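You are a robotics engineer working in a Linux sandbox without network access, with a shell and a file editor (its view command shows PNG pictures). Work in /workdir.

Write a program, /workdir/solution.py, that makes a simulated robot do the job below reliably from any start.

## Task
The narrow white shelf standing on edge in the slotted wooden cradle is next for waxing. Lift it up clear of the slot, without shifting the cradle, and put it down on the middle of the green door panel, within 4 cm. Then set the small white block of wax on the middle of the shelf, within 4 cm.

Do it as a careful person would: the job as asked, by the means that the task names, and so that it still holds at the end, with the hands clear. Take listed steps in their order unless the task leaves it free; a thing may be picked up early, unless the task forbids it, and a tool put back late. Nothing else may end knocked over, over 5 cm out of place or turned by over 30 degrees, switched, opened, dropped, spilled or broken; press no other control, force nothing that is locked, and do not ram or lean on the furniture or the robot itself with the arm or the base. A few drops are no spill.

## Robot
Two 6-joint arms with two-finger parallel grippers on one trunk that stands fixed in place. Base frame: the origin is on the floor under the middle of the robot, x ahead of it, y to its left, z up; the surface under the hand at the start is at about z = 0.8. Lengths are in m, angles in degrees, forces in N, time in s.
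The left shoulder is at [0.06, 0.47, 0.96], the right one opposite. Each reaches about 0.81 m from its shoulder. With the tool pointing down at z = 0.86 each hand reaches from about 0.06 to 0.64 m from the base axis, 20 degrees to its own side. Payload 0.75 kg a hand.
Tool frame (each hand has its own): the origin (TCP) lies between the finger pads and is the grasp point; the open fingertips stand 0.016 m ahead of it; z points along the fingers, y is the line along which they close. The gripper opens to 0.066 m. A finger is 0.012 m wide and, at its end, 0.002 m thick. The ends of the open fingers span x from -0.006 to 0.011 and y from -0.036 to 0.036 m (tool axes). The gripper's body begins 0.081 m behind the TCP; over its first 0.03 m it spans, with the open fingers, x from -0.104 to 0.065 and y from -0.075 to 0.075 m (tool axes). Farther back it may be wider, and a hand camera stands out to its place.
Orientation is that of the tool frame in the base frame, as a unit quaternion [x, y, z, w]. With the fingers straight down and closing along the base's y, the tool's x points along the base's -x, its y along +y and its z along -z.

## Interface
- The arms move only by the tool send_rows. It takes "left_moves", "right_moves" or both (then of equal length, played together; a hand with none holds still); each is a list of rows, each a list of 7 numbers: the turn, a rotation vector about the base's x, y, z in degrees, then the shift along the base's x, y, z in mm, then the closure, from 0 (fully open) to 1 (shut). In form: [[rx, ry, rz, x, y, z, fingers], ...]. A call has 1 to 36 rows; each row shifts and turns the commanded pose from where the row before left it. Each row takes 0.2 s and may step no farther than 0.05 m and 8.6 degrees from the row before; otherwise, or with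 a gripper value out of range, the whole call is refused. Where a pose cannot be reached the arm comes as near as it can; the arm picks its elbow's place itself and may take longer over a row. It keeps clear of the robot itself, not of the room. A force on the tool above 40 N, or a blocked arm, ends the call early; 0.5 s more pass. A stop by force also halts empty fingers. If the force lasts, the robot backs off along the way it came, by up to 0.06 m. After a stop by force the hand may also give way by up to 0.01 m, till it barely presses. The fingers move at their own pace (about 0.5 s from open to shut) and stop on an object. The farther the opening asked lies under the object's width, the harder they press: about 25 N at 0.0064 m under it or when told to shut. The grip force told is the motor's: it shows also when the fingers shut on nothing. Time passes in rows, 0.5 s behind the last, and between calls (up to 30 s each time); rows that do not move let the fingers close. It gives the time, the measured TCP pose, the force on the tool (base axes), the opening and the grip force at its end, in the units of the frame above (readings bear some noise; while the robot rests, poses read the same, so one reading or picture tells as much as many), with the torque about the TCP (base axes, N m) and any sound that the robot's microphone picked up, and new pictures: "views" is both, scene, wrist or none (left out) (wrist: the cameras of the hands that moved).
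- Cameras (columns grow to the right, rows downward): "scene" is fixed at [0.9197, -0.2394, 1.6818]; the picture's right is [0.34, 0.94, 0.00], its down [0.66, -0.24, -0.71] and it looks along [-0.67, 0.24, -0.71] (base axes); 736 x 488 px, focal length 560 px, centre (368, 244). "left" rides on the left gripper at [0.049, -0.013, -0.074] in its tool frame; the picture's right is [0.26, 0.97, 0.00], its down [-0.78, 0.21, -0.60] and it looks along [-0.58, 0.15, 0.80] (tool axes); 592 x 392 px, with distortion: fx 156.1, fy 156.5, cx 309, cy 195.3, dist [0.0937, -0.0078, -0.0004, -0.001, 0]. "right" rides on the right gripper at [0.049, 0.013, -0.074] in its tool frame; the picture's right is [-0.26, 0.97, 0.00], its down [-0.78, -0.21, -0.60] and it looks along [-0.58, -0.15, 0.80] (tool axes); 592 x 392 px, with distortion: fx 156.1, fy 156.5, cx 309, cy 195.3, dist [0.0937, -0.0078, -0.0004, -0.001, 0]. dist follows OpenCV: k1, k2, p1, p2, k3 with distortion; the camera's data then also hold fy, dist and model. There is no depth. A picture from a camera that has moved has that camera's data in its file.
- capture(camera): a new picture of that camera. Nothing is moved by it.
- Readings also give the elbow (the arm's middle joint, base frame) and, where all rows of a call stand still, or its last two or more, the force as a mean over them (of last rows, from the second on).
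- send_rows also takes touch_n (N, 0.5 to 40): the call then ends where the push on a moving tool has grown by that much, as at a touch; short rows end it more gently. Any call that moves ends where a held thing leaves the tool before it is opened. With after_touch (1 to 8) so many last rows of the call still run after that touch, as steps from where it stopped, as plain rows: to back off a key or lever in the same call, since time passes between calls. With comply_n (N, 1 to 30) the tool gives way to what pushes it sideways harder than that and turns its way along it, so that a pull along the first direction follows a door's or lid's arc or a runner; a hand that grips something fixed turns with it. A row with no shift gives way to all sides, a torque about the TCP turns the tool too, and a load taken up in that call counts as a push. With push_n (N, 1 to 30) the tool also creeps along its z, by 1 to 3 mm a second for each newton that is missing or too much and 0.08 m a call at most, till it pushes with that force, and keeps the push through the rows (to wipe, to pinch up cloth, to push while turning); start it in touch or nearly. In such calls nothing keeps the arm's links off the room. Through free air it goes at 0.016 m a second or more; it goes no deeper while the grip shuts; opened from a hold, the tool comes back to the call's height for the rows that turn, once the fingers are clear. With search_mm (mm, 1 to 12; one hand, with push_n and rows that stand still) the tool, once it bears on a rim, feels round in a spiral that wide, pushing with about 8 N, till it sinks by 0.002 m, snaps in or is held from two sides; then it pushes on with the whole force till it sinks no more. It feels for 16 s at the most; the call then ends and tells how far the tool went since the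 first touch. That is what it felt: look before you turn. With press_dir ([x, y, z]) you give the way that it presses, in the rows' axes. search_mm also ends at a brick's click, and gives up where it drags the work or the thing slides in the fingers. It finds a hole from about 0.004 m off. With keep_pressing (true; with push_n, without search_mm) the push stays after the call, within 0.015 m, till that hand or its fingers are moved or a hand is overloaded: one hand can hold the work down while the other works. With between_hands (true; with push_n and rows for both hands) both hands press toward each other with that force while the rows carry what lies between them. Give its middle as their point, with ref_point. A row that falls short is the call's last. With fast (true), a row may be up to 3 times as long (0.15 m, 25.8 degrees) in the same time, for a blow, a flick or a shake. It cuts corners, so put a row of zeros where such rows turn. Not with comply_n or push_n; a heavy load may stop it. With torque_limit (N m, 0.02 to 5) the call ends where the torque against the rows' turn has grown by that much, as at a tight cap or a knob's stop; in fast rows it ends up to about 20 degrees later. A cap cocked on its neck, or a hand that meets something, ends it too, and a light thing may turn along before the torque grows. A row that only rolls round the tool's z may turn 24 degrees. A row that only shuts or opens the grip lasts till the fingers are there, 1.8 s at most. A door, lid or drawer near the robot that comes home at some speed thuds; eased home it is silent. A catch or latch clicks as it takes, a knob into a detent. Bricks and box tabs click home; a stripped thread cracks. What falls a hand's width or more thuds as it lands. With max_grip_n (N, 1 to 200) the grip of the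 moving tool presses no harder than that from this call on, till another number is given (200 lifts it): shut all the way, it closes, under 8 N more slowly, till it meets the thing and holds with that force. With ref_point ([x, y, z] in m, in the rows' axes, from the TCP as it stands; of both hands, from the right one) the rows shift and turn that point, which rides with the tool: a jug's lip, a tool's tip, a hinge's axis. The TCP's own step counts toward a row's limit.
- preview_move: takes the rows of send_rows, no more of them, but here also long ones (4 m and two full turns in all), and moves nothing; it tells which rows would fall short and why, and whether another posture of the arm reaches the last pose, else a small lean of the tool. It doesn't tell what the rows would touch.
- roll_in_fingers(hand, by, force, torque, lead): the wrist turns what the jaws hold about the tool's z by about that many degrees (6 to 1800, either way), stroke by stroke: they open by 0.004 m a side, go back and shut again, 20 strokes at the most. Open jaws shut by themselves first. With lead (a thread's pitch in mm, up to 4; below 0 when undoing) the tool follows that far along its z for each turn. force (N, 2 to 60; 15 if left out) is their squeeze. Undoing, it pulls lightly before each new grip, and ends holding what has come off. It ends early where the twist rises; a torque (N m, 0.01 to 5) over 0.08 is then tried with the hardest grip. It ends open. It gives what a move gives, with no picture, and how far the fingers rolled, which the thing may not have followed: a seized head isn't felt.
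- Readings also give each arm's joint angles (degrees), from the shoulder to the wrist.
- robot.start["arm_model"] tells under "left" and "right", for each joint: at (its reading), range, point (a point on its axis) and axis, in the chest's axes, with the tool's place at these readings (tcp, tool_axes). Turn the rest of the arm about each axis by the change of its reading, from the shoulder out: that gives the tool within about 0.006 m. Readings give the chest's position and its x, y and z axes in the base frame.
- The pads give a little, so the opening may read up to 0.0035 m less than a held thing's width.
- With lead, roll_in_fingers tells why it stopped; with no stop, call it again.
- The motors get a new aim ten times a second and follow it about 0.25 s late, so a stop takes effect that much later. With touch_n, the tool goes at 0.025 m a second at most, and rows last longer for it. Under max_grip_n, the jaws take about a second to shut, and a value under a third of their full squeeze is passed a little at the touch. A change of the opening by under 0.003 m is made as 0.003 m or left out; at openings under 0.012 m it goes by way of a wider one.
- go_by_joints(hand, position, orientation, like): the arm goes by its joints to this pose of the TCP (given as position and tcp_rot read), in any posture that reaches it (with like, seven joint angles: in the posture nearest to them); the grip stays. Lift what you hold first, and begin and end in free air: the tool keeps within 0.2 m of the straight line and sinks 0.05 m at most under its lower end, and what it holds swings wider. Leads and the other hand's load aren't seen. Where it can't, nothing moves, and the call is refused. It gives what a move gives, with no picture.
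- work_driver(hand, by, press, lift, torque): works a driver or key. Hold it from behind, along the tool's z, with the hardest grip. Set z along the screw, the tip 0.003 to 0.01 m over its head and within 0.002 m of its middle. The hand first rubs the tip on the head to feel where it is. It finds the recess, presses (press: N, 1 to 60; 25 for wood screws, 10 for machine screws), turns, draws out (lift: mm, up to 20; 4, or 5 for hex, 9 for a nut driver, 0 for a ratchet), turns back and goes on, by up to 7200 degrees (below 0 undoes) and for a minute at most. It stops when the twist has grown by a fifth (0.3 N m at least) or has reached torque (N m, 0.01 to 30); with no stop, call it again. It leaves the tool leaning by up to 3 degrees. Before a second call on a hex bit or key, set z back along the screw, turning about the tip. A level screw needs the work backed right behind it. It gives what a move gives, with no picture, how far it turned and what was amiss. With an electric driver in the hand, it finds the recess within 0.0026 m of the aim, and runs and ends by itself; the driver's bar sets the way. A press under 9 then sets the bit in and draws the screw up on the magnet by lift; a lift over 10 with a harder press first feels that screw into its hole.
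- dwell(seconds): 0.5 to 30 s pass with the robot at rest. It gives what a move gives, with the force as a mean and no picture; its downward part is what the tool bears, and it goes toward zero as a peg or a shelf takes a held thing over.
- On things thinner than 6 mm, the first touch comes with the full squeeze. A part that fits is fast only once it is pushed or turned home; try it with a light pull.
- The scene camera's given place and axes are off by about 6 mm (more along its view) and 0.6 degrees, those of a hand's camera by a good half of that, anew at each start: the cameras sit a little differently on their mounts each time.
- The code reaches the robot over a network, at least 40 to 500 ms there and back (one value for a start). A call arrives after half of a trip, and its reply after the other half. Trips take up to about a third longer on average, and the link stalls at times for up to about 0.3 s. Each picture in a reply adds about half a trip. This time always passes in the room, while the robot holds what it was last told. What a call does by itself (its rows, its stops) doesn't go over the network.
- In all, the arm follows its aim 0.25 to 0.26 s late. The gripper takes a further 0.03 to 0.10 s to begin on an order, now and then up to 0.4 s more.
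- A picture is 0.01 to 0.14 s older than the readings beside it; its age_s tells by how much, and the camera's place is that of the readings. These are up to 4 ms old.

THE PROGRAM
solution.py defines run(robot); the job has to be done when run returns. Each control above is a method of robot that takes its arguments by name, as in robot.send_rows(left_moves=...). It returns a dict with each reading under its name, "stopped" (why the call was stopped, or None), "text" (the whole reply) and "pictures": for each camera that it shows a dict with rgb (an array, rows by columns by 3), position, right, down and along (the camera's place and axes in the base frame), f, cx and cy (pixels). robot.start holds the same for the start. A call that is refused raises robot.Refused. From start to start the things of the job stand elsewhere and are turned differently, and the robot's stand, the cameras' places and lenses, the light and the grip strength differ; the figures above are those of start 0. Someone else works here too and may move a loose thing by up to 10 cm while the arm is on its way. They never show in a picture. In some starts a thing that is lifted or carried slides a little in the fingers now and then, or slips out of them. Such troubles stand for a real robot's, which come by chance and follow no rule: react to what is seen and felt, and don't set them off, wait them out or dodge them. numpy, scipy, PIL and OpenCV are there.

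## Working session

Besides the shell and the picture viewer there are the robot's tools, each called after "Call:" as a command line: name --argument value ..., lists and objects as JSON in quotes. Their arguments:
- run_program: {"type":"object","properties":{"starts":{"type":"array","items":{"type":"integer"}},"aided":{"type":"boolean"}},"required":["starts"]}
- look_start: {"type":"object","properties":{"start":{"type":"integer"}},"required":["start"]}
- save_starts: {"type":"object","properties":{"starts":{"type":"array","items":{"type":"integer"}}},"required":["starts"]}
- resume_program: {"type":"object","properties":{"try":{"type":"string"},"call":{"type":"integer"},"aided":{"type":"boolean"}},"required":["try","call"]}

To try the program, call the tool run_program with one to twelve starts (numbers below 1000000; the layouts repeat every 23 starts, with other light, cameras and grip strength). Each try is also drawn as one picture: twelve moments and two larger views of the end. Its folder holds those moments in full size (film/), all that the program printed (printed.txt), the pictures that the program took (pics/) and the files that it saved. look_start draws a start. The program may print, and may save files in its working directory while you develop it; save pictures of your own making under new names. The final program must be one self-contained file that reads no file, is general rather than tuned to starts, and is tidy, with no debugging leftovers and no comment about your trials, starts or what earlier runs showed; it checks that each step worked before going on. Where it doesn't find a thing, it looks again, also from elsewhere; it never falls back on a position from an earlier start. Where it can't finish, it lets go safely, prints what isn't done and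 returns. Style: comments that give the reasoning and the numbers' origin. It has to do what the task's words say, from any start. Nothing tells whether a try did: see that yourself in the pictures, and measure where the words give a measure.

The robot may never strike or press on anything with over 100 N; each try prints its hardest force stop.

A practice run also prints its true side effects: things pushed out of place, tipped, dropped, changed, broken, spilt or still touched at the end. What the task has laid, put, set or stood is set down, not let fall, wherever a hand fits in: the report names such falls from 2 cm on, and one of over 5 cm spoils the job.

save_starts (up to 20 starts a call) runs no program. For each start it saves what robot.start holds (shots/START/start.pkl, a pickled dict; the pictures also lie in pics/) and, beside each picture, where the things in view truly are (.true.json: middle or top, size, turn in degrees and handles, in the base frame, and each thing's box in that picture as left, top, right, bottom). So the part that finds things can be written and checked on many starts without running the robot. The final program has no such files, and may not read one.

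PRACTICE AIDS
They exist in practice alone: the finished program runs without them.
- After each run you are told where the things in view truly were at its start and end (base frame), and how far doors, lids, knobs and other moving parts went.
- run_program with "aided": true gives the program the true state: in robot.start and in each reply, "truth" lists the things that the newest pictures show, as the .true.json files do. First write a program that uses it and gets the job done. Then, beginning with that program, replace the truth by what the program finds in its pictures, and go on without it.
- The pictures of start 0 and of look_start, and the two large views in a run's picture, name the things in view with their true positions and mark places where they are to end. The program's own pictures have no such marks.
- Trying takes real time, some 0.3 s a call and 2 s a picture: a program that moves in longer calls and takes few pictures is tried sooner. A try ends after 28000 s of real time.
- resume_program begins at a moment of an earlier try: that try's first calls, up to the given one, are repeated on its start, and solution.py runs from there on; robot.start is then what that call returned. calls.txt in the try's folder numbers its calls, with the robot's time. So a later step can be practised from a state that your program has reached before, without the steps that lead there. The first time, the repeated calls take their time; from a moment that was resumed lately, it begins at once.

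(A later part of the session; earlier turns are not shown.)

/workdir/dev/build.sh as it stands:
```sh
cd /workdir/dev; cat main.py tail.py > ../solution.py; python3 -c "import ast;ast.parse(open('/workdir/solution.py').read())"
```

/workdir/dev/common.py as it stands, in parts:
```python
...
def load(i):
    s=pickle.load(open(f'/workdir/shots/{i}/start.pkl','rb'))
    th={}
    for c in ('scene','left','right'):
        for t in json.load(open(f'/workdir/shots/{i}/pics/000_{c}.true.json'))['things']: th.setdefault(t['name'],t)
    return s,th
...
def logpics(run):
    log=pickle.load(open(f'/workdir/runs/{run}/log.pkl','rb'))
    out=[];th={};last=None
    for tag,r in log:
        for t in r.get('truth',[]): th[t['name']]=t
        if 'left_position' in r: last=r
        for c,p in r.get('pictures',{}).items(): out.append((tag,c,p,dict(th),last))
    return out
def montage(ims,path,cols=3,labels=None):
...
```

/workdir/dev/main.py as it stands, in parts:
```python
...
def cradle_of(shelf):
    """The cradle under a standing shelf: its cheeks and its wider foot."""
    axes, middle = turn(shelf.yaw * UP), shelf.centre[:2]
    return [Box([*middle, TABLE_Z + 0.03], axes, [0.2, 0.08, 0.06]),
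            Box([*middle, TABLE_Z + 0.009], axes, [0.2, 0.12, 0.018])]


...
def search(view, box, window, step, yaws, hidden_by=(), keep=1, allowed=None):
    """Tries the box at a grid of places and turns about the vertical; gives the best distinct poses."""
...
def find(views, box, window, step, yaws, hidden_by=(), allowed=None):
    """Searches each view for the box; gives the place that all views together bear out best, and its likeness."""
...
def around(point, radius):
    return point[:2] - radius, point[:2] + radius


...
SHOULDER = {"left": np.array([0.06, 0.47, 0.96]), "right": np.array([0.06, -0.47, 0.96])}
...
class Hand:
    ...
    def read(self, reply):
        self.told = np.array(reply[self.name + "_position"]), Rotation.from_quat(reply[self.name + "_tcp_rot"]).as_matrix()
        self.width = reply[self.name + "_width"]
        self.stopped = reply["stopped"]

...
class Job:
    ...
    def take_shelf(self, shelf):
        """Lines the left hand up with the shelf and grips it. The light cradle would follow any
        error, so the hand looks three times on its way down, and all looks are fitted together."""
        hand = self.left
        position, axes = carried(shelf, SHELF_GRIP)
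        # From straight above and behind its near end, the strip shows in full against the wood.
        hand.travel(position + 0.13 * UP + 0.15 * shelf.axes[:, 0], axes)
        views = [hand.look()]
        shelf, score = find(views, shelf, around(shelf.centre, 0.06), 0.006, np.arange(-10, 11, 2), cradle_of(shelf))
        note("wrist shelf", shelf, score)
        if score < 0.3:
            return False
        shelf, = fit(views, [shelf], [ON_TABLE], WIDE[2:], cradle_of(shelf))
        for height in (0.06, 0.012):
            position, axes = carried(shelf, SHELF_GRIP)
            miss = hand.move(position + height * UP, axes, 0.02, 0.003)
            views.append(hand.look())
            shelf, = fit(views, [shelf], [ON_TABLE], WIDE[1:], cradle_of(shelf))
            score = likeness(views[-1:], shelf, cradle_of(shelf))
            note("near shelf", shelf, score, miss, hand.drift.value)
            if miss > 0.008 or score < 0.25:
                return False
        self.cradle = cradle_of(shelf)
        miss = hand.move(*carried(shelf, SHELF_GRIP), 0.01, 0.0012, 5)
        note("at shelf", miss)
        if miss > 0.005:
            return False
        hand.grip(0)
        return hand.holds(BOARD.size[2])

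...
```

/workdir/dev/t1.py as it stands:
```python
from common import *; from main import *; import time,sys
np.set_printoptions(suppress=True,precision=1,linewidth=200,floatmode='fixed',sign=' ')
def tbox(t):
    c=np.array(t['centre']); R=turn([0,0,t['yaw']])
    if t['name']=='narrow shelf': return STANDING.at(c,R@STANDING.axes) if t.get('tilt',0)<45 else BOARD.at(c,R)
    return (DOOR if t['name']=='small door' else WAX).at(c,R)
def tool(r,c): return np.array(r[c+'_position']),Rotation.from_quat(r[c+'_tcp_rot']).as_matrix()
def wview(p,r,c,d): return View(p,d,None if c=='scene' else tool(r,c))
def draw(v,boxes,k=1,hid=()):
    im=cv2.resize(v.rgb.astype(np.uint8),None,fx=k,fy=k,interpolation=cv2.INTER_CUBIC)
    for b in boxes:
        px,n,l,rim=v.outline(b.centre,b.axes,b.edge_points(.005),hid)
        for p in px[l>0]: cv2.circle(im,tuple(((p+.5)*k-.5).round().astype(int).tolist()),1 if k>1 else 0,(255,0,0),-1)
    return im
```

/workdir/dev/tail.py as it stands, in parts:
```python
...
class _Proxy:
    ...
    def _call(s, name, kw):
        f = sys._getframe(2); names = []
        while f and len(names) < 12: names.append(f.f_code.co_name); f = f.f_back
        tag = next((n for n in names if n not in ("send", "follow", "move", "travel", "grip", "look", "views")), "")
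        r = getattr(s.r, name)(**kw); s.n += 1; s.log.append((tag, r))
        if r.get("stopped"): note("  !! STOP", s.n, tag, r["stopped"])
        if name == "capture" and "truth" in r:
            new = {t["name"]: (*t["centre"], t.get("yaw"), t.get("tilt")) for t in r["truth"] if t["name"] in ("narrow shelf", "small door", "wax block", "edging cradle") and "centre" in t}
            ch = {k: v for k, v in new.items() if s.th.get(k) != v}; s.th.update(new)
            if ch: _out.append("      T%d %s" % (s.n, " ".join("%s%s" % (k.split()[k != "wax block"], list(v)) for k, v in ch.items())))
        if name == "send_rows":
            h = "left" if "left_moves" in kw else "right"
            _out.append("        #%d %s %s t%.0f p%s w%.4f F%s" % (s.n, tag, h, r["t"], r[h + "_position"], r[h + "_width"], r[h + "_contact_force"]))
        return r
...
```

```bash
cd /workdir/dev; cat > t5.py <<'E'
from t1 import *
import re
ims=[];lb=[]
for run in sys.argv[3:]:
    L=logpics(run)
    for t,c,p,th,r in L:
        if re.search(sys.argv[1],t+' '+c): ims.append(p['rgb']); lb.append(f'{run} {t} {c} {r["t"]:.0f}')
n=int(sys.argv[2]); print(len(ims))
montage(ims[:n],'/tmp/a.png',3,lb[:n])
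E
python3 t5.py 'take_(shelf|wax)' 9 006_start2 006_start18; grep -A12 'T35' ../runs/006_start2/my.txt | cut -c1-150
```

```text
20
      T35 shelf[0.366, -0.222, 0.923, -102.0, 54] cradle[0.477, 0.143, 0.83, -90.0, 0]
held <0.347 -0.207 0.808 y90.4 t0.0,0.0> <0.366 -0.222 0.924 y78.0 t3.1,34.1> (0.5368, 0.706) [13.3 41.0 0.1] [0.2 0.4 -5.0]
        #37 lower_shelf left t44 p[0.3313, -0.1887, 0.8818] w0.0158 F[5.9, -26.3, -10.4]
        #38 lower_shelf left t46 p[0.3315, -0.1888, 0.8821] w0.0156 F[5.7, -26.6, -16.3]
lower 0.01861
      T39 shelf[0.362, -0.208, 0.859, -105.0, 53]
held <0.345 -0.212 0.808 y89.9 t0.0,0.0> <0.360 -0.212 0.857 y74.3 t-0.5,35.2> (0.5107, 0.6696) [14.4 41.8 1.4] [1.0 -0.9 -4.0]
        #41 lower_shelf left t47 p[0.3321, -0.1914, 0.8875] w0.0156 F[-0.3, 7.3, -9.1]
        #42 lower_shelf left t48 p[0.3333, -0.1938, 0.8965] w0.0156 F[-4.2, 19.6, -1.1]
lower 0.01749
        #43 lower_shelf left t51 p[0.3306, -0.1965, 0.9007] w0.0660 F[-2.0, 10.1, -1.8]
        #44 lower_shelf left t53 p[0.3315, -0.1991, 0.9053] w0.0660 F[0.0, -5.9, 4.0]
        #45 lower_shelf left t54 p[0.3308, -0.1966, 0.8868] w0.0660 F[0.2, -3.7, 2.7]
```

View /tmp/a.png

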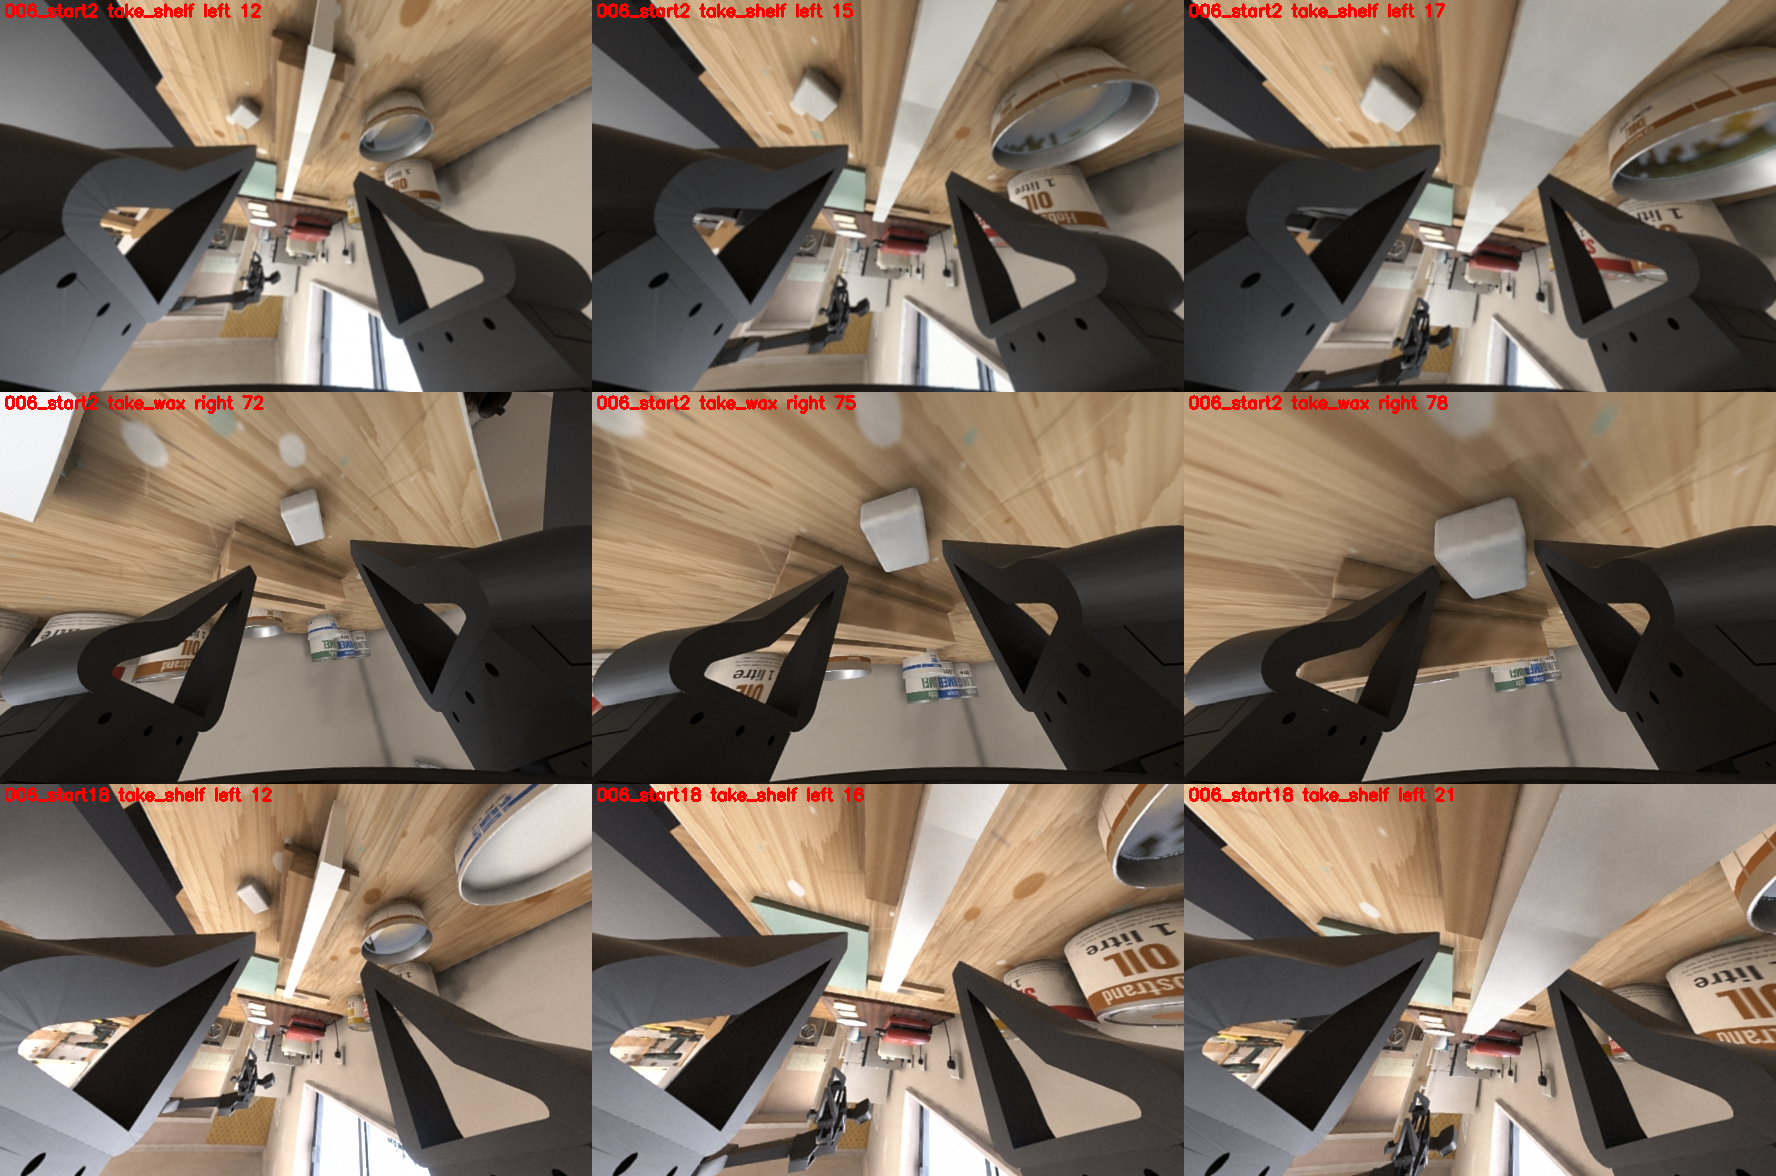

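```bash
cd /workdir/dev; cat > t8.py <<'E'
from t1 import *
log=pickle.load(open(f'/workdir/runs/{sys.argv[1]}/log.pkl','rb'))
h=sys.argv[4] if len(sys.argv)>4 else 'left'
for n,(t,r) in enumerate(log):
    if int(sys.argv[2])<=n<=int(sys.argv[3]) and h+'_position' in r:
        P,R=tool(r,h); print(n,t,(P*1000).round(),'d %.3f'%np.linalg.norm(P-.2*R[:,2]-SHOULDER[h]),r[h+'_joint angles'],r[h+'_contact_force'],r['text'].split('\n')[0][:100])
E
python3 t8.py 006_start2 31 49
```

```text
31 lift_shelf [ 476.0  161.0  959.0] d 0.516 [29.5, 26.6, 0.0, 74.3, 19.9, 70.3, -65.0] [-0.2, 1.6, -14.8] t: 34.3
32 lift_shelf [  479.0   157.0  1022.0] d 0.545 [29.6, 26.1, 0.0, 63.0, 19.2, 81.1, -61.1] [-1.9, 1.4, -14.9] t: 36.0
33 carry_shelf [ 332.0 -198.0  959.0] d 0.573 [74.3, 50.2, 0.0, 48.8, -46.9, 33.9, -18.0] [-5.9, 30.6, -4.6] t: 40.8
34 carry_shelf [ 335.0 -204.0  947.0] d 0.580 [74.3, 53.2, 0.0, 44.9, -46.0, 35.3, -17.7] [-8.6, 34.7, -3.6] t: 41.8
37 lower_shelf [ 331.0 -189.0  882.0] d 0.553 [73.1, 52.3, 0.0, 59.4, -61.1, 23.0, 1.2] [5.9, -26.3, -10.4] t: 44.5
38 lower_shelf [ 332.0 -189.0  882.0] d 0.552 [72.8, 52.1, 0.0, 59.8, -60.3, 22.0, -0.5] [5.7, -26.6, -16.3] t: 45.5
41 lower_shelf [ 332.0 -191.0  888.0] d 0.554 [72.8, 52.0, 0.0, 59.0, -59.1, 22.1, -2.3] [-0.3, 7.3, -9.1] t: 47.1
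42 lower_shelf [ 333.0 -194.0  896.0] d 0.557 [73.1, 52.0, 0.0, 57.6, -58.9, 23.5, -2.4] [-4.2, 19.6, -1.1] t: 48.0
43 lower_shelf [ 331.0 -196.0  901.0] d 0.558 [73.4, 52.0, 0.0, 57.0, -58.5, 23.8, -2.8] [-2.0, 10.1, -1.8] t: 51.2
44 lower_shelf [ 332.0 -199.0  905.0] d 0.558 [73.4, 52.0, 0.0, 57.1, -62.3, 22.9, 1.4] [0.0, -5.9, 4.0] t: 52.7
45 lower_shelf [ 331.0 -197.0  887.0] d 0.557 [73.4, 53.3, 0.0, 57.6, -63.4, 22.7, 2.4] [0.2, -3.7, 2.7] t: 54.2
46 lower_shelf [ 284.0 -181.0  863.0] d 0.534 [77.8, 50.0, 0.0, 67.6, -73.6, 25.0, 15.7] [5.6, -22.8, -10.9] t: 56.6
47 lower_shelf [ 284.0 -190.0 1023.0] d 0.565 [77.9, 40.9, 0.0, 53.6, -42.3, 37.1, -20.7] [-0.5, 2.0, -9.3] t: 58.5
48 rest [  296.0   462.0  1139.0] d 0.443 [4.7, -22.4, 0.0, 97.2, -3.3, 103.5, 5.1] [-9.3, 1.1, -11.6] t: 63.5
49 rest [  302.0   461.0  1107.0] d 0.422 [2.4, -21.7, 0.0, 103.0, -0.2, 98.5, 2.6] [0.9, -2.1, 7.7] t: 64.6
```

```bash
cd /workdir/dev; sed -i 's/s.n += 1; s.log.append((tag, r))/s.n += 1; s.log.append((tag, dict(r, call=kw)))/' tail.py
python3 - <<'E'
s=open('/workdir/dev/main.py').read()
s=s.replace("shelf, score = find(views, shelf, around(shelf.centre, 0.06), 0.006, np.arange(-10, 11, 2), cradle_of(shelf))","shelf, score = find(views, shelf, around(shelf.centre, np.array([0.05, 0.01])), 0.004, np.arange(-10, 11, 2), cradle_of(shelf))")
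s=s.replace("            if score < 0.3:\n                return False\n            wax, =","            if score < 0.2:\n                return False\n            wax, =")
open('/workdir/dev/main.py','w').write(s)
E
sh build.sh
```

```text
(no output)
```

Call:
run_program --starts '[1,3,13,21]' --aided true

```text
start 1: the program ran to its end; ended at 114 s after 75 calls; force stops 0; side effects: none; picture: runs/007_start1/film.png
truly, at the start (base frame, m): narrow shelf middle [0.53, 0.18, 0.878], turned -90.0 degrees; small door middle [0.395, -0.17, 0.808], turned -90.0 degrees; wax block middle [0.366, 0.064, 0.812], turned -94.0 degrees; edging cradle middle [0.53, 0.18, 0.83], turned -90.0 degrees
truly, at the end (base frame, m): narrow shelf middle [0.406, -0.172, 0.824], turned -98.0 degrees; small door middle [0.395, -0.17, 0.808], turned -90.0 degrees; wax block middle [0.401, -0.182, 0.844], turned -135.0 degrees; slice of bread middle [0.39, -0.479, 0.807]; pencilled batten middle [0.61, -0.25, 0.809], turned -180.0 degrees; slice of bread middle [0.4, -0.619, 0.807]; sandwich press plate middle [0.723, -0.65, 0.893], turned to -0.0 degrees (shut 0.0, open 100.0)
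truly, parts that move: sandwich press plate turns from 0 (shut) to 100 (open) degrees: -0 at the start, -0 to -0 on the way, -0 at the end

start 3: the program ran to its end; ended at 257 s after 158 calls; force stops 1, the hardest at 42 N; side effects: eraser block tipped; paint pot was pushed out of place; picture: runs/007_start3/film.png
truly, at the start (base frame, m): narrow shelf middle [0.48, 0.217, 0.878], turned -90.0 degrees; small door middle [0.347, -0.052, 0.808], turned 175.0 degrees; wax block middle [0.323, 0.227, 0.812], turned -121.0 degrees; edging cradle middle [0.48, 0.217, 0.83], turned -90.0 degrees; pencilled batten middle [0.56, -0.213, 0.809], turned -180.0 degrees
truly, at the end (base frame, m): narrow shelf middle [0.357, -0.096, 0.824], turned -13.0 degrees; small door middle [0.347, -0.053, 0.808], turned 175.0 degrees; wax block middle [0.338, -0.078, 0.852], turned -113.0 degrees; slice of bread middle [0.34, -0.529, 0.807]; slice of bread middle [0.35, -0.669, 0.807]; edging cradle middle [0.483, 0.217, 0.83], turned -90.0 degrees; pencilled batten middle [0.562, -0.223, 0.809], turned -176.0 degrees

start 13: the program ran to its end; ended at 118 s after 87 calls; force stops 0; side effects: none; picture: runs/007_start13/film.png
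truly, at the start (base frame, m): narrow shelf middle [0.43, 0.12, 0.878], turned -90.0 degrees; small door middle [0.295, -0.23, 0.808], turned -90.0 degrees; wax block middle [0.337, -0.026, 0.812], turned 166.0 degrees; edging cradle middle [0.43, 0.12, 0.83], turned -90.0 degrees; pencilled batten middle [0.51, -0.31, 0.809], turned 180.0 degrees; pot of worktop oil middle [0.6, 0.15, 0.833], turned -90.0 degrees
truly, at the end (base frame, m): narrow shelf middle [0.32, -0.236, 0.824], turned -107.0 degrees; small door middle [0.295, -0.23, 0.808], turned -90.0 degrees; wax block middle [0.302, -0.231, 0.844], turned 131.0 degrees; slice of bread middle [0.34, -0.579, 0.807]; pencilled batten middle [0.51, -0.31, 0.809], turned 180.0 degrees; slice of bread middle [0.349, -0.719, 0.807]

start 21: the program ran to its end; ended at 125 s after 87 calls; force stops 0; side effects: none; picture: runs/007_start21/film.png
truly, at the start (base frame, m): narrow shelf middle [0.48, 0.272, 0.878], turned -90.0 degrees; small door middle [0.297, -0.012, 0.808], turned 92.0 degrees; wax block middle [0.262, 0.186, 0.812], turned -162.0 degrees; slice of bread middle [0.34, -0.479, 0.807]; slice of bread middle [0.35, -0.619, 0.807]; edging cradle middle [0.48, 0.272, 0.83], turned -90.0 degrees; sandwich press plate middle [0.673, -0.65, 0.893], turned to -0.0 degrees (shut 0.0, open 100.0); sandwich press middle [0.696, -0.65, 0.834], turned -90.0 degrees; pencilled batten middle [0.56, -0.158, 0.809], turned -180.0 degrees; side plate middle [0.36, -0.83, 0.81], turned -180.0 degrees; pot of worktop oil middle [0.65, 0.302, 0.833], turned -90.0 degrees
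truly, at the end (base frame, m): narrow shelf middle [0.333, -0.013, 0.824], turned -96.0 degrees; small door middle [0.297, -0.012, 0.808], turned 92.0 degrees; wax block middle [0.341, -0.011, 0.844], turned -150.0 degrees; pencilled batten middle [0.56, -0.158, 0.809], turned -180.0 degrees; slice of bread middle [0.34, -0.479, 0.807]; edging cradle middle [0.478, 0.272, 0.83], turned -90.0 degrees
truly, parts that move: sandwich press plate turns from 0 (shut) to 100 (open) degrees: -0 at the start, -0 to -0 on the way, -0 at the end
```

```bash
cd /workdir; cut -c1-170 runs/007_start3/my.txt | grep -v '#.*\(lift_shelf\|rest\|back_off\)' | grep -v '^lift\|fitted' | head -90; for s in 1 13 21; do echo == $s; grep -v '#\|^lift\|fitted' runs/007_start$s/my.txt | cut -c1-150; done
```

```text
door <0.360 -0.057 0.808 y174.9 t0.0,0.0> 0.9422
        #1 watch right t3 p[0.409, -0.2782, 1.0845] w0.0660 F[-9.7, -1.5, -1.8]
      T2 shelf[0.48, 0.217, 0.878, -90.0, 0] door[0.347, -0.052, 0.808, 175.0, 0] wax[0.323, 0.227, 0.812, -121.0, 0] cradle[0.48, 0.217, 0.83, -90.0, 0]
shelf <0.491 0.213 0.878 y89.9 t0.0,90.0> 0.4148
        #4 take_shelf left t11 p[0.4873, 0.365, 1.0411] w0.0660 F[-18.7, -0.2, -7.7]
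wrist shelf <0.495 0.200 0.878 y93.8 t0.0,90.0> 0.6535
        #6 take_shelf left t14 p[0.4937, 0.2156, 0.9737] w0.0660 F[-14.6, 6.3, -2.0]
        #7 take_shelf left t15 p[0.4945, 0.2089, 0.9737] w0.0660 F[-15.7, 7.5, -2.5]
near shelf <0.484 0.212 0.878 y90.2 t0.0,90.0> 0.8425 0.001979 [0.2 -0.0 -4.0 2.8 0.3 -3.8]
        #9 take_shelf left t17 p[0.4878, 0.2107, 0.9348] w0.0660 F[4.4, -0.9, 5.8]
        #10 take_shelf left t18 p[0.4846, 0.2118, 0.9301] w0.0660 F[2.8, 0.9, 4.9]
near shelf <0.484 0.212 0.878 y90.4 t0.0,90.0> 0.6331 0.001244 [0.0 -0.0 -5.9 2.7 0.6 -3.7]
        #12 take_shelf left t20 p[0.4835, 0.2124, 0.9183] w0.0660 F[3.8, 0.6, 6.4]
at shelf 0.0007245
        #13 take_shelf left t21 p[0.4829, 0.2122, 0.9168] w0.0158 F[5.9, -0.5, 8.9]
door again <0.353 -0.055 0.808 y174.9 t0.0,0.0> 0.924 [1.4 -0.1 -1.2 -1.2 -1.1 -3.3]
        #30 carry_shelf left t42 p[0.369, -0.0412, 0.9722] w0.0158 F[3.3, -1.3, 2.2]
        #31 carry_shelf left t43 p[0.3697, -0.0436, 0.9477] w0.0158 F[0.3, -2.7, 1.5]
      T32 shelf[0.346, -0.081, 0.922, -19.0, 53] cradle[0.483, 0.217, 0.83, -90.0, 0]
      T33 shelf[0.346, -0.081, 0.921, -19.0, 53]
held <0.354 -0.062 0.808 y175.1 t0.0,0.0> <0.353 -0.089 0.921 y161.7 t-3.6,35.0> (0.8186, 0.5568) [-3.6 54.6 6.2] [-0.1 4.8 -1.2]
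        #34 lower_shelf left t46 p[0.3813, -0.0314, 0.9029] w0.0158 F[1.7, -2.5, 1.4]
lower 0.0007496
      T35 shelf[0.357, -0.07, 0.879, -16.0, 54]
      T36 shelf[0.357, -0.07, 0.878, -16.0, 54]
held <0.352 -0.066 0.808 y175.2 t0.0,0.0> <0.361 -0.082 0.878 y164.6 t-0.1,34.1> (0.7487, 0.6633) [-5.9 59.1 9.4] [-0.8 5.1 -1.1]
        #37 lower_shelf left t49 p[0.3828, -0.0291, 0.8818] w0.0158 F[2.7, -2.9, 1.5]
lower 0.002105
        #38 lower_shelf left t52 p[0.3826, -0.0273, 0.8786] w0.0660 F[-2.5, 4.9, 2.2]
        #39 lower_shelf left t54 p[0.3842, -0.0278, 0.8671] w0.0660 F[0.9, -1.5, 4.0]
        #40 lower_shelf left t56 p[0.3926, 0.019, 0.8545] w0.0658 F[9.5, -13.0, -7.6]
        #41 lower_shelf left t58 p[0.3973, 0.0199, 0.9984] w0.0660 F[0.2, -1.4, -7.5]
      T44 shelf[0.358, -0.073, 0.824, -17.0, 90]
flat <0.351 -0.058 0.808 y175.1 t0.0,0.0> <0.362 -0.079 0.824 y-17.5 t0.0,0.0> 0.9005
wax ((<0.328 0.219 0.812 y60.3 t0.0,0.0>, 0.5739), (<0.243 0.030 0.829 y104.4 t0.0,0.0>, 0.1901), (<0.476 -0.158 0.845 y46.3 t0.0,0.0>, 0.3062))
plan left 240.3 20 True
        #46 take_wax left t72 p[0.3395, 0.2552, 0.924] w0.0660 F[-11.3, 6.6, 0.4]
wrist wax 0.11 <0.324 0.212 0.812 y64.6 t0.0,0.0> 0.595
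        #48 take_wax left t74 p[0.335, 0.2214, 0.8695] w0.0660 F[3.6, -0.9, 6.9]
        #49 take_wax left t75 p[0.3286, 0.2236, 0.8636] w0.0660 F[5.1, -1.7, 4.0]
wrist wax 0.05 <0.322 0.214 0.812 y66.1 t0.0,0.0> 0.5891
        #51 take_wax left t77 p[0.3221, 0.2155, 0.8218] w0.0660 F[4.0, 6.3, 23.2]
        #52 take_wax left t78 p[0.3223, 0.2158, 0.8218] w0.0660 F[0.2, 12.7, 35.7]
wrist wax 0 <0.321 0.213 0.812 y59.3 t0.0,0.0> 0.4712
  !! STOP 54 take_wax stopped in row 2 (left hand): the force on the tool passed its limit at 42 N (the readings are from after the stop); the commanded pose is now the m
        #54 take_wax left t80 p[0.3224, 0.2157, 0.8217] w0.0660 F[9.2, -2.5, 5.2]
        #55 take_wax left t82 p[0.3222, 0.2158, 0.8216] w0.0393 F[-1.2, -0.2, 0.0]
        #56 take_wax left t84 p[0.3216, 0.2169, 0.9215] w0.0393 F[-0.6, 0.0, -9.8]
        #57 take_wax left t85 p[0.3225, 0.2162, 0.9329] w0.0393 F[0.8, 0.3, -9.0]
        #58 set_down_wax left t88 p[0.3637, -0.0788, 0.9419] w0.0390 F[-15.1, 27.2, -7.1]
        #59 set_down_wax left t90 p[0.3621, -0.0816, 0.8765] w0.0390 F[3.8, -7.8, 6.3]
        #60 set_down_wax left t92 p[0.3627, -0.079, 0.8534] w0.0390 F[-4.8, 7.6, 4.7]
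set 0.003426
        #61 set_down_wax left t93 p[0.3681, -0.0762, 0.8534] w0.0658 F[-4.5, 10.0, 5.2]
        #62 set_down_wax left t95 p[0.3566, -0.0634, 0.8727] w0.0660 F[14.1, -24.3, -3.0]
      T67 shelf[0.357, -0.073, 0.824, -18.0, 90] wax[0.356, -0.065, 0.844, -63.0, 0]
flat <0.351 -0.057 0.808 y175.1 t0.0,0.0> <0.361 -0.077 0.824 y-17.6 t0.0,0.0> 0.9051
wax ((<0.658 0.409 0.812 y41.8 t0.0,0.0>, 0.5859), (<0.237 0.043 0.829 y98.5 t0.0,0.0>, 0.1537), (<0.362 -0.072 0.845 y113.8 t0.0,0.0>, 0.3961))
plan left 41.76 20 True
        #69 take_wax left t109 p[0.6239, 0.3866, 0.9252] w0.0660 F[-23.8, 7.4, -4.0]
wrist wax 0.11 <0.688 0.394 0.812 y13.7 t0.0,0.0> 0.3918
        #71 take_wax left t113 p[0.6771, 0.3883, 0.8669] w0.0660 F[-26.8, 4.1, 0.0]
wrist wax 0.05 <0.705 0.392 0.812 y4.8 t0.0,0.0> 0.3792
        #73 take_wax left t116 p[0.6996, 0.39, 0.8226] w0.0660 F[-33.0, 4.7, 5.4]
wrist wax 0 <0.716 0.392 0.812 y-0.0 t0.0,0.0> 0.3092
        #75 take_wax left t118 p[0.7168, 0.3899, 0.8222] w0.0660 F[-33.0, 3.5, 3.2]
        #76 take_wax left t119 p[0.7189, 0.3913, 0.8235] w0.0045 F[-5.9, 0.2, 6.7]
flat <0.351 -0.056 0.808 y175.0 t0.0,0.0> <0.361 -0.077 0.824 y-17.6 t0.0,0.0> 0.9077
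wax ((<0.295 -0.400 0.812 y-1.2 t0.0,0.0>, 0.2304), (<0.251 0.018 0.829 y82.9 t0.0,0.0>, 0.1162), (<0.362 -0.072 0.845 y114.8 t0.0,0.0>, 0.4012))
wax ((<0.229 0.460 0.812 y45.8 t0.0,0.0>, 0.1733), (<0.372 0.033 0.829 y76.7 t0.0,0.0>, 0.09056), (<0.402 -0.046 0.845 y163.1 t0.0,0.0>, 0.4117))
        #88 locate left t139 p[0.3584, 0.2518, 1.0981] w0.0660 F[-15.8, 8.7, -10.3]
wax ((<0.215 0.451 0.812 y92.1 t0.0,0.0>, 0.2511), (<0.231 0.044 0.829 y94.0 t0.0,0.0>, 0.166), (<0.371 -0.045 0.845 y82.6 t0.0,0.0>, 0.5599))
plan right 82.6 0 True
        #91 take_wax right t146 p[0.368, -0.0524, 0.9658] w0.0660 F[-12.6, -17.1, -3.7]
wrist wax 0.11 <0.367 -0.013 0.845 y101.7 t0.0,0.0> 0.4631
        #93 take_wax right t149 p[0.3646, -0.0091, 0.902] w0.0660 F[-12.6, -20.5, -2.1]
wrist wax 0.05 <0.357 0.008 0.845 y130.5 t0.0,0.0> 0.3656
        #95 take_wax right t154 p[0.3603, 0.0073, 0.852] w0.0660 F[-10.8, -16.8, 0.9]
wrist wax 0 <0.370 0.003 0.845 y159.9 t0.0,0.0> 0.4147
        #97 take_wax right t157 p[0.3569, 0.0136, 0.85] w0.0660 F[1.7, 11.8, 9.5]
        #98 take_wax right t158 p[0.3643, 0.0082, 0.8461] w0.0000 F[3.8, 5.8, 4.3]
        #104 watch right t173 p[0.3947, -0.283, 1.0794] w0.0658 F[-12.8, -3.1, -4.2]
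      T105 shelf[0.353, -0.082, 0.824, -17.0, 90] door[0.346, -0.053, 0.808, 175.0, 0] wax[0.353, -0.074, 0.844, -62.0, 0]
flat <0.351 -0.056 0.808 y175.0 t0.0,0.0> <0.358 -0.085 0.824 y-16.8 t0.0,0.0> 0.892
wax ((<0.214 0.485 0.812 y90.1 t0.0,0.0>, 0.1455), (<0.236 0.015 0.829 y98.5 t0.0,0.0>, 0.1258), (<0.360 -0.079 0.845 y115.2 t0.0,0.0>, 0.4014))
wax ((<0.255 0.390 0.812 y90.5 t0.0,0.0>, 0.182), (<0.373 0.035 0.829 y150.3 t0.0,0.0>, 0.0797), (<0.399 -0.051 0.845 y166.3 t0.0,0.0>, 0.4556))
plan right 346.3 0 True
        #111 take_wax right t184 p[0.3915, -0.0537, 0.9646] w0.0658 F[-14.8, -19.7, -5.6]
wrist wax 0.11 <0.366 -0.012 0.845 y163.3 t0.0,0.0> 0.522
        #113 take_wax right t187 p[0.3658, -0.0131, 0.9061] w0.0658 F[-4.9, -7.6, 2.0]
== 1
door <0.390 -0.191 0.808 y89.9 t0.0,0.0> 0.7302
      T2 shelf[0.53, 0.18, 0.878, -90.0, 0] door[0.395, -0.17, 0.808, -90.0, 0] wax[0.366, 0.064, 0.812, -94.0, 0] cradle[0.53, 0.18, 0.83, -90.0, 0]
shelf <0.526 0.141 0.878 y89.9 t0.0,90.0> 0.7681
wrist shelf <0.545 0.124 0.878 y94.6 t0.0,90.0> 0.6983
near shelf <0.530 0.179 0.878 y88.4 t0.0,90.0> 0.8854 0.001873 [0.3 -0.9 -3.0 2.1 -0.4 -5.9]
near shelf <0.528 0.181 0.878 y88.9 t0.0,90.0> 0.7121 0.0009559 [0.0 -0.0 -3.9 2.0 0.6 -5.4]
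at shelf 0.001016
      T17 shelf[0.528, 0.18, 0.878, -90.0, 1] cradle[0.529, 0.18, 0.83, -90.0, 0]
door again <0.396 -0.172 0.808 y90.1 t0.0,0.0> 0.8875 [-0.6 0.3 -3.2 -2.6 -2.1 3.7]
      T33 shelf[0.427, -0.166, 0.922, -94.0, 58] cradle[0.528, 0.18, 0.83, -90.0, 0]
held <0.393 -0.180 0.808 y90.1 t0.0,0.0> <0.424 -0.171 0.917 y86.2 t5.1,31.3> (0.6682, 0.7768) [-0.7 50.8 5.1] [2.8 3.1 -3.3]
lower 0.002115
      T36 shelf[0.415, -0.174, 0.885, -94.0, 54]
held <0.395 -0.180 0.808 y90.1 t0.0,0.0> <0.413 -0.180 0.880 y85.8 t-0.9,34.4> (0.6488, 0.7827) [-1.3 52.6 2.8] [3.4 2.9 -3.1]
lower 0.003198
      T47 shelf[0.411, -0.175, 0.824, -98.0, 90]
flat <0.394 -0.175 0.808 y89.7 t0.0,0.0> <0.410 -0.183 0.824 y82.3 t0.0,0.0> 0.8234
wax ((<0.367 0.058 0.812 y86.7 t0.0,0.0>, 0.6886), (<0.315 -0.323 0.829 y89.4 t0.0,0.0>, 0.2718), (<0.362 -0.326 0.845 y-1.5 t0.0,0.0>, 0.4117))
plan right 86.67 15 True
wrist wax 0.11 <0.366 0.064 0.812 y80.2 t0.0,0.0> 0.6645
wrist wax 0.05 <0.368 0.068 0.812 y80.3 t0.0,0.0> 0.6298
wrist wax 0 <0.374 0.067 0.812 y79.1 t0.0,0.0> 0.5931
set 0.002847
      T74 shelf[0.406, -0.172, 0.824, -98.0, 90] wax[0.401, -0.182, 0.844, -135.0, 0]
flat <0.396 -0.171 0.808 y89.9 t0.0,0.0> <0.407 -0.173 0.824 y82.0 t0.0,0.0> 0.8289
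wax ((<0.230 0.015 0.812 y17.5 t0.0,0.0>, 0.1774), (<0.316 -0.277 0.829 y87.2 t0.0,0.0>, 0.1574), (<0.403 -0.183 0.845 y45.9 t0.0,0.0>, 0.6087))
== 13
door <0.279 -0.217 0.808 y90.8 t0.0,0.0> 0.8445
      T2 shelf[0.43, 0.12, 0.878, -90.0, 0] door[0.295, -0.23, 0.808, -90.0, 0] wax[0.337, -0.026, 0.812, 166.0, 0] cradle[0.43, 0.12, 0.83, -90.0, 0]
shelf <0.412 0.139 0.878 y91.2 t0.0,90.0> 0.4805
wrist shelf <0.429 0.116 0.878 y90.5 t0.0,90.0> 0.3332
near shelf <0.430 0.114 0.878 y89.9 t0.0,90.0> 0.8021 0.002348 [-0.0 -0.0 -3.1 2.7 -1.7 -0.0]
near shelf <0.430 0.113 0.878 y89.8 t0.0,90.0> 0.7818 0.001274 [-0.0 0.0 -3.9 2.1 -2.2 -0.3]
at shelf 0.001735
door again <0.282 -0.228 0.808 y90.8 t0.0,0.0> 0.9085 [-1.9 1.4 1.1 0.4 0.9 -1.3]
      T34 shelf[0.313, -0.232, 0.928, -107.0, 57]
      T35 shelf[0.313, -0.233, 0.929, -107.0, 57]
held <0.297 -0.231 0.808 y90.8 t0.0,0.0> <0.309 -0.231 0.924 y74.1 t-1.0,30.3> (0.5687, 0.6476) [-2.2 34.2 8.9] [4.2 0.3 2.4]
lower 0.01218
      T38 shelf[0.317, -0.234, 0.891, -104.0, 53]
      T39 shelf[0.317, -0.233, 0.89, -104.0, 53]
held <0.298 -0.232 0.808 y90.7 t0.0,0.0> <0.316 -0.233 0.887 y76.5 t-0.9,34.7> (0.4999, 0.5704) [-5.0 37.5 9.1] [4.2 0.1 2.2]
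lower 0.002389
      T48 shelf[0.32, -0.236, 0.824, -107.0, 90]
flat <0.286 -0.228 0.808 y90.5 t0.0,0.0> <0.310 -0.234 0.824 y74.0 t0.0,0.0> 0.7521
wax ((<0.326 -0.026 0.812 y167.4 t0.0,0.0>, 0.656), (<0.385 -0.262 0.829 y167.1 t0.0,0.0>, 0.1614), (<0.243 -0.367 0.845 y163.8 t0.0,0.0>, 0.4985))
plan right 437.4 0 True
wrist wax 0.11 <0.345 -0.033 0.812 y166.7 t0.0,0.0> 0.6818
      T54 wax[0.318, 0.051, 0.812, 166.0, 0]
wrist wax 0.05 <0.336 -0.056 0.812 y-174.6 t0.0,0.0> 0.08107
flat <0.284 -0.227 0.808 y90.7 t0.0,0.0> <0.309 -0.233 0.824 y74.2 t0.0,0.0> 0.763
wax ((<0.304 0.052 0.812 y165.0 t0.0,0.0>, 0.6877), (<0.349 -0.385 0.829 y39.8 t0.0,0.0>, 0.05135), (<0.239 -0.360 0.845 y74.1 t0.0,0.0>, 0.4553))
plan right 435 5 True
wrist wax 0.11 <0.326 0.044 0.812 y167.1 t0.0,0.0> 0.746
wrist wax 0.05 <0.325 0.046 0.812 y168.2 t0.0,0.0> 0.6722
wrist wax 0 <0.326 0.050 0.812 y169.7 t0.0,0.0> 0.5206
set 0.001554
      T86 wax[0.302, -0.231, 0.844, 131.0, 0]
flat <0.284 -0.227 0.808 y90.7 t0.0,0.0> <0.308 -0.233 0.824 y74.2 t0.0,0.0> 0.7755
wax ((<0.656 0.418 0.812 y50.6 t0.0,0.0>, 0.3642), (<0.337 -0.380 0.829 y88.1 t0.0,0.0>, 0.1584), (<0.288 -0.227 0.845 y136.1 t0.0,0.0>, 0.573))
== 21
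door <0.292 -0.014 0.808 y91.4 t0.0,0.0> 0.8805
      T2 shelf[0.48, 0.272, 0.878, -90.0, 0] door[0.297, -0.012, 0.808, 92.0, 0] wax[0.262, 0.186, 0.812, -162.0, 0] cradle[0.48, 0.272, 0.83, -90.0, 
shelf <0.477 0.269 0.878 y89.7 t0.0,90.0> 0.4845
wrist shelf <0.475 0.269 0.878 y89.3 t0.0,90.0> 0.6799
near shelf <0.478 0.275 0.878 y89.9 t0.0,90.0> 0.9045 0.00107 [-0.0 -0.0 -6.1 1.5 -1.2 0.6]
near shelf <0.478 0.276 0.878 y89.9 t0.0,90.0> 0.3492 0.002579 [0.0 -0.0 -5.9 1.5 -1.1 0.6]
at shelf 0.0008726
      T13 shelf[0.478, 0.272, 0.878, -90.0, 1] cradle[0.479, 0.272, 0.83, -90.0, 0]
door again <0.297 -0.008 0.808 y91.8 t0.0,0.0> 0.9259 [-1.2 -1.0 0.7 0.5 1.0 0.7]
      T30 shelf[0.305, -0.017, 0.922, -95.0, 55] cradle[0.478, 0.272, 0.83, -90.0, 0]
      T31 shelf[0.305, -0.018, 0.921, -95.0, 55]
held <0.317 -0.010 0.808 y92.0 t0.0,0.0> <0.318 -0.016 0.919 y84.9 t-0.1,32.1> (0.5216, 0.614) [6.5 45.2 5.6] [2.5 1.1 1.9]
lower 0.001836
      T34 shelf[0.32, -0.012, 0.881, -93.0, 52]
      T35 shelf[0.32, -0.012, 0.88, -93.0, 52]
held <0.319 -0.010 0.808 y91.6 t0.0,0.0> <0.334 -0.010 0.879 y87.1 t0.3,35.1> (0.4677, 0.6072) [4.3 45.5 3.9] [2.2 1.4 1.4]
lower 0.00261
      T45 shelf[0.333, -0.013, 0.824, -96.0, 90]
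flat <0.312 -0.007 0.808 y91.7 t0.0,0.0> <0.342 -0.007 0.824 y84.6 t0.0,0.0> 0.9177
wax ((<0.271 0.191 0.812 y18.4 t0.0,0.0>, 0.7254), (<0.282 0.159 0.829 y124.6 t0.0,0.0>, 0.2774), (<0.321 0.137 0.845 y-5.2 t0.0,0.0>, 0.4359))
plan left 288.4 0 True
wrist wax 0.11 <0.259 0.187 0.812 y19.1 t0.0,0.0> 0.7398
wrist wax 0.05 <0.261 0.186 0.812 y19.1 t0.0,0.0> 0.7198
wrist wax 0 <0.262 0.185 0.812 y18.4 t0.0,0.0> 0.2432
set 0.003839
      T69 wax[0.341, -0.011, 0.844, -150.0, 0]
flat <0.311 -0.007 0.808 y91.6 t0.0,0.0> <0.341 -0.006 0.824 y84.6 t0.0,0.0> 0.9287
wax ((<0.667 0.449 0.812 y176.6 t0.0,0.0>, 0.5052), (<0.232 0.161 0.829 y88.3 t0.0,0.0>, 0.2317), (<0.355 -0.002 0.845 y30.2 t0.0,0.0>, 0.4743))
plan left 356.6 15 True
wrist wax 0.11 <0.690 0.428 0.812 y157.8 t0.0,0.0> 0.3733
wrist wax 0.05 <0.671 0.431 0.812 y145.8 t0.0,0.0> 0.3749
wrist wax 0 <0.676 0.430 0.812 y143.7 t0.0,0.0> 0.2363
flat <0.311 -0.006 0.808 y91.7 t0.0,0.0> <0.340 -0.006 0.824 y84.6 t0.0,0.0> 0.9269
wax ((<0.643 0.281 0.812 y172.4 t0.0,0.0>, 0.2877), (<0.232 0.161 0.829 y88.0 t0.0,0.0>, 0.2331), (<0.354 -0.003 0.845 y32.4 t0.0,0.0>, 0.4738))
```

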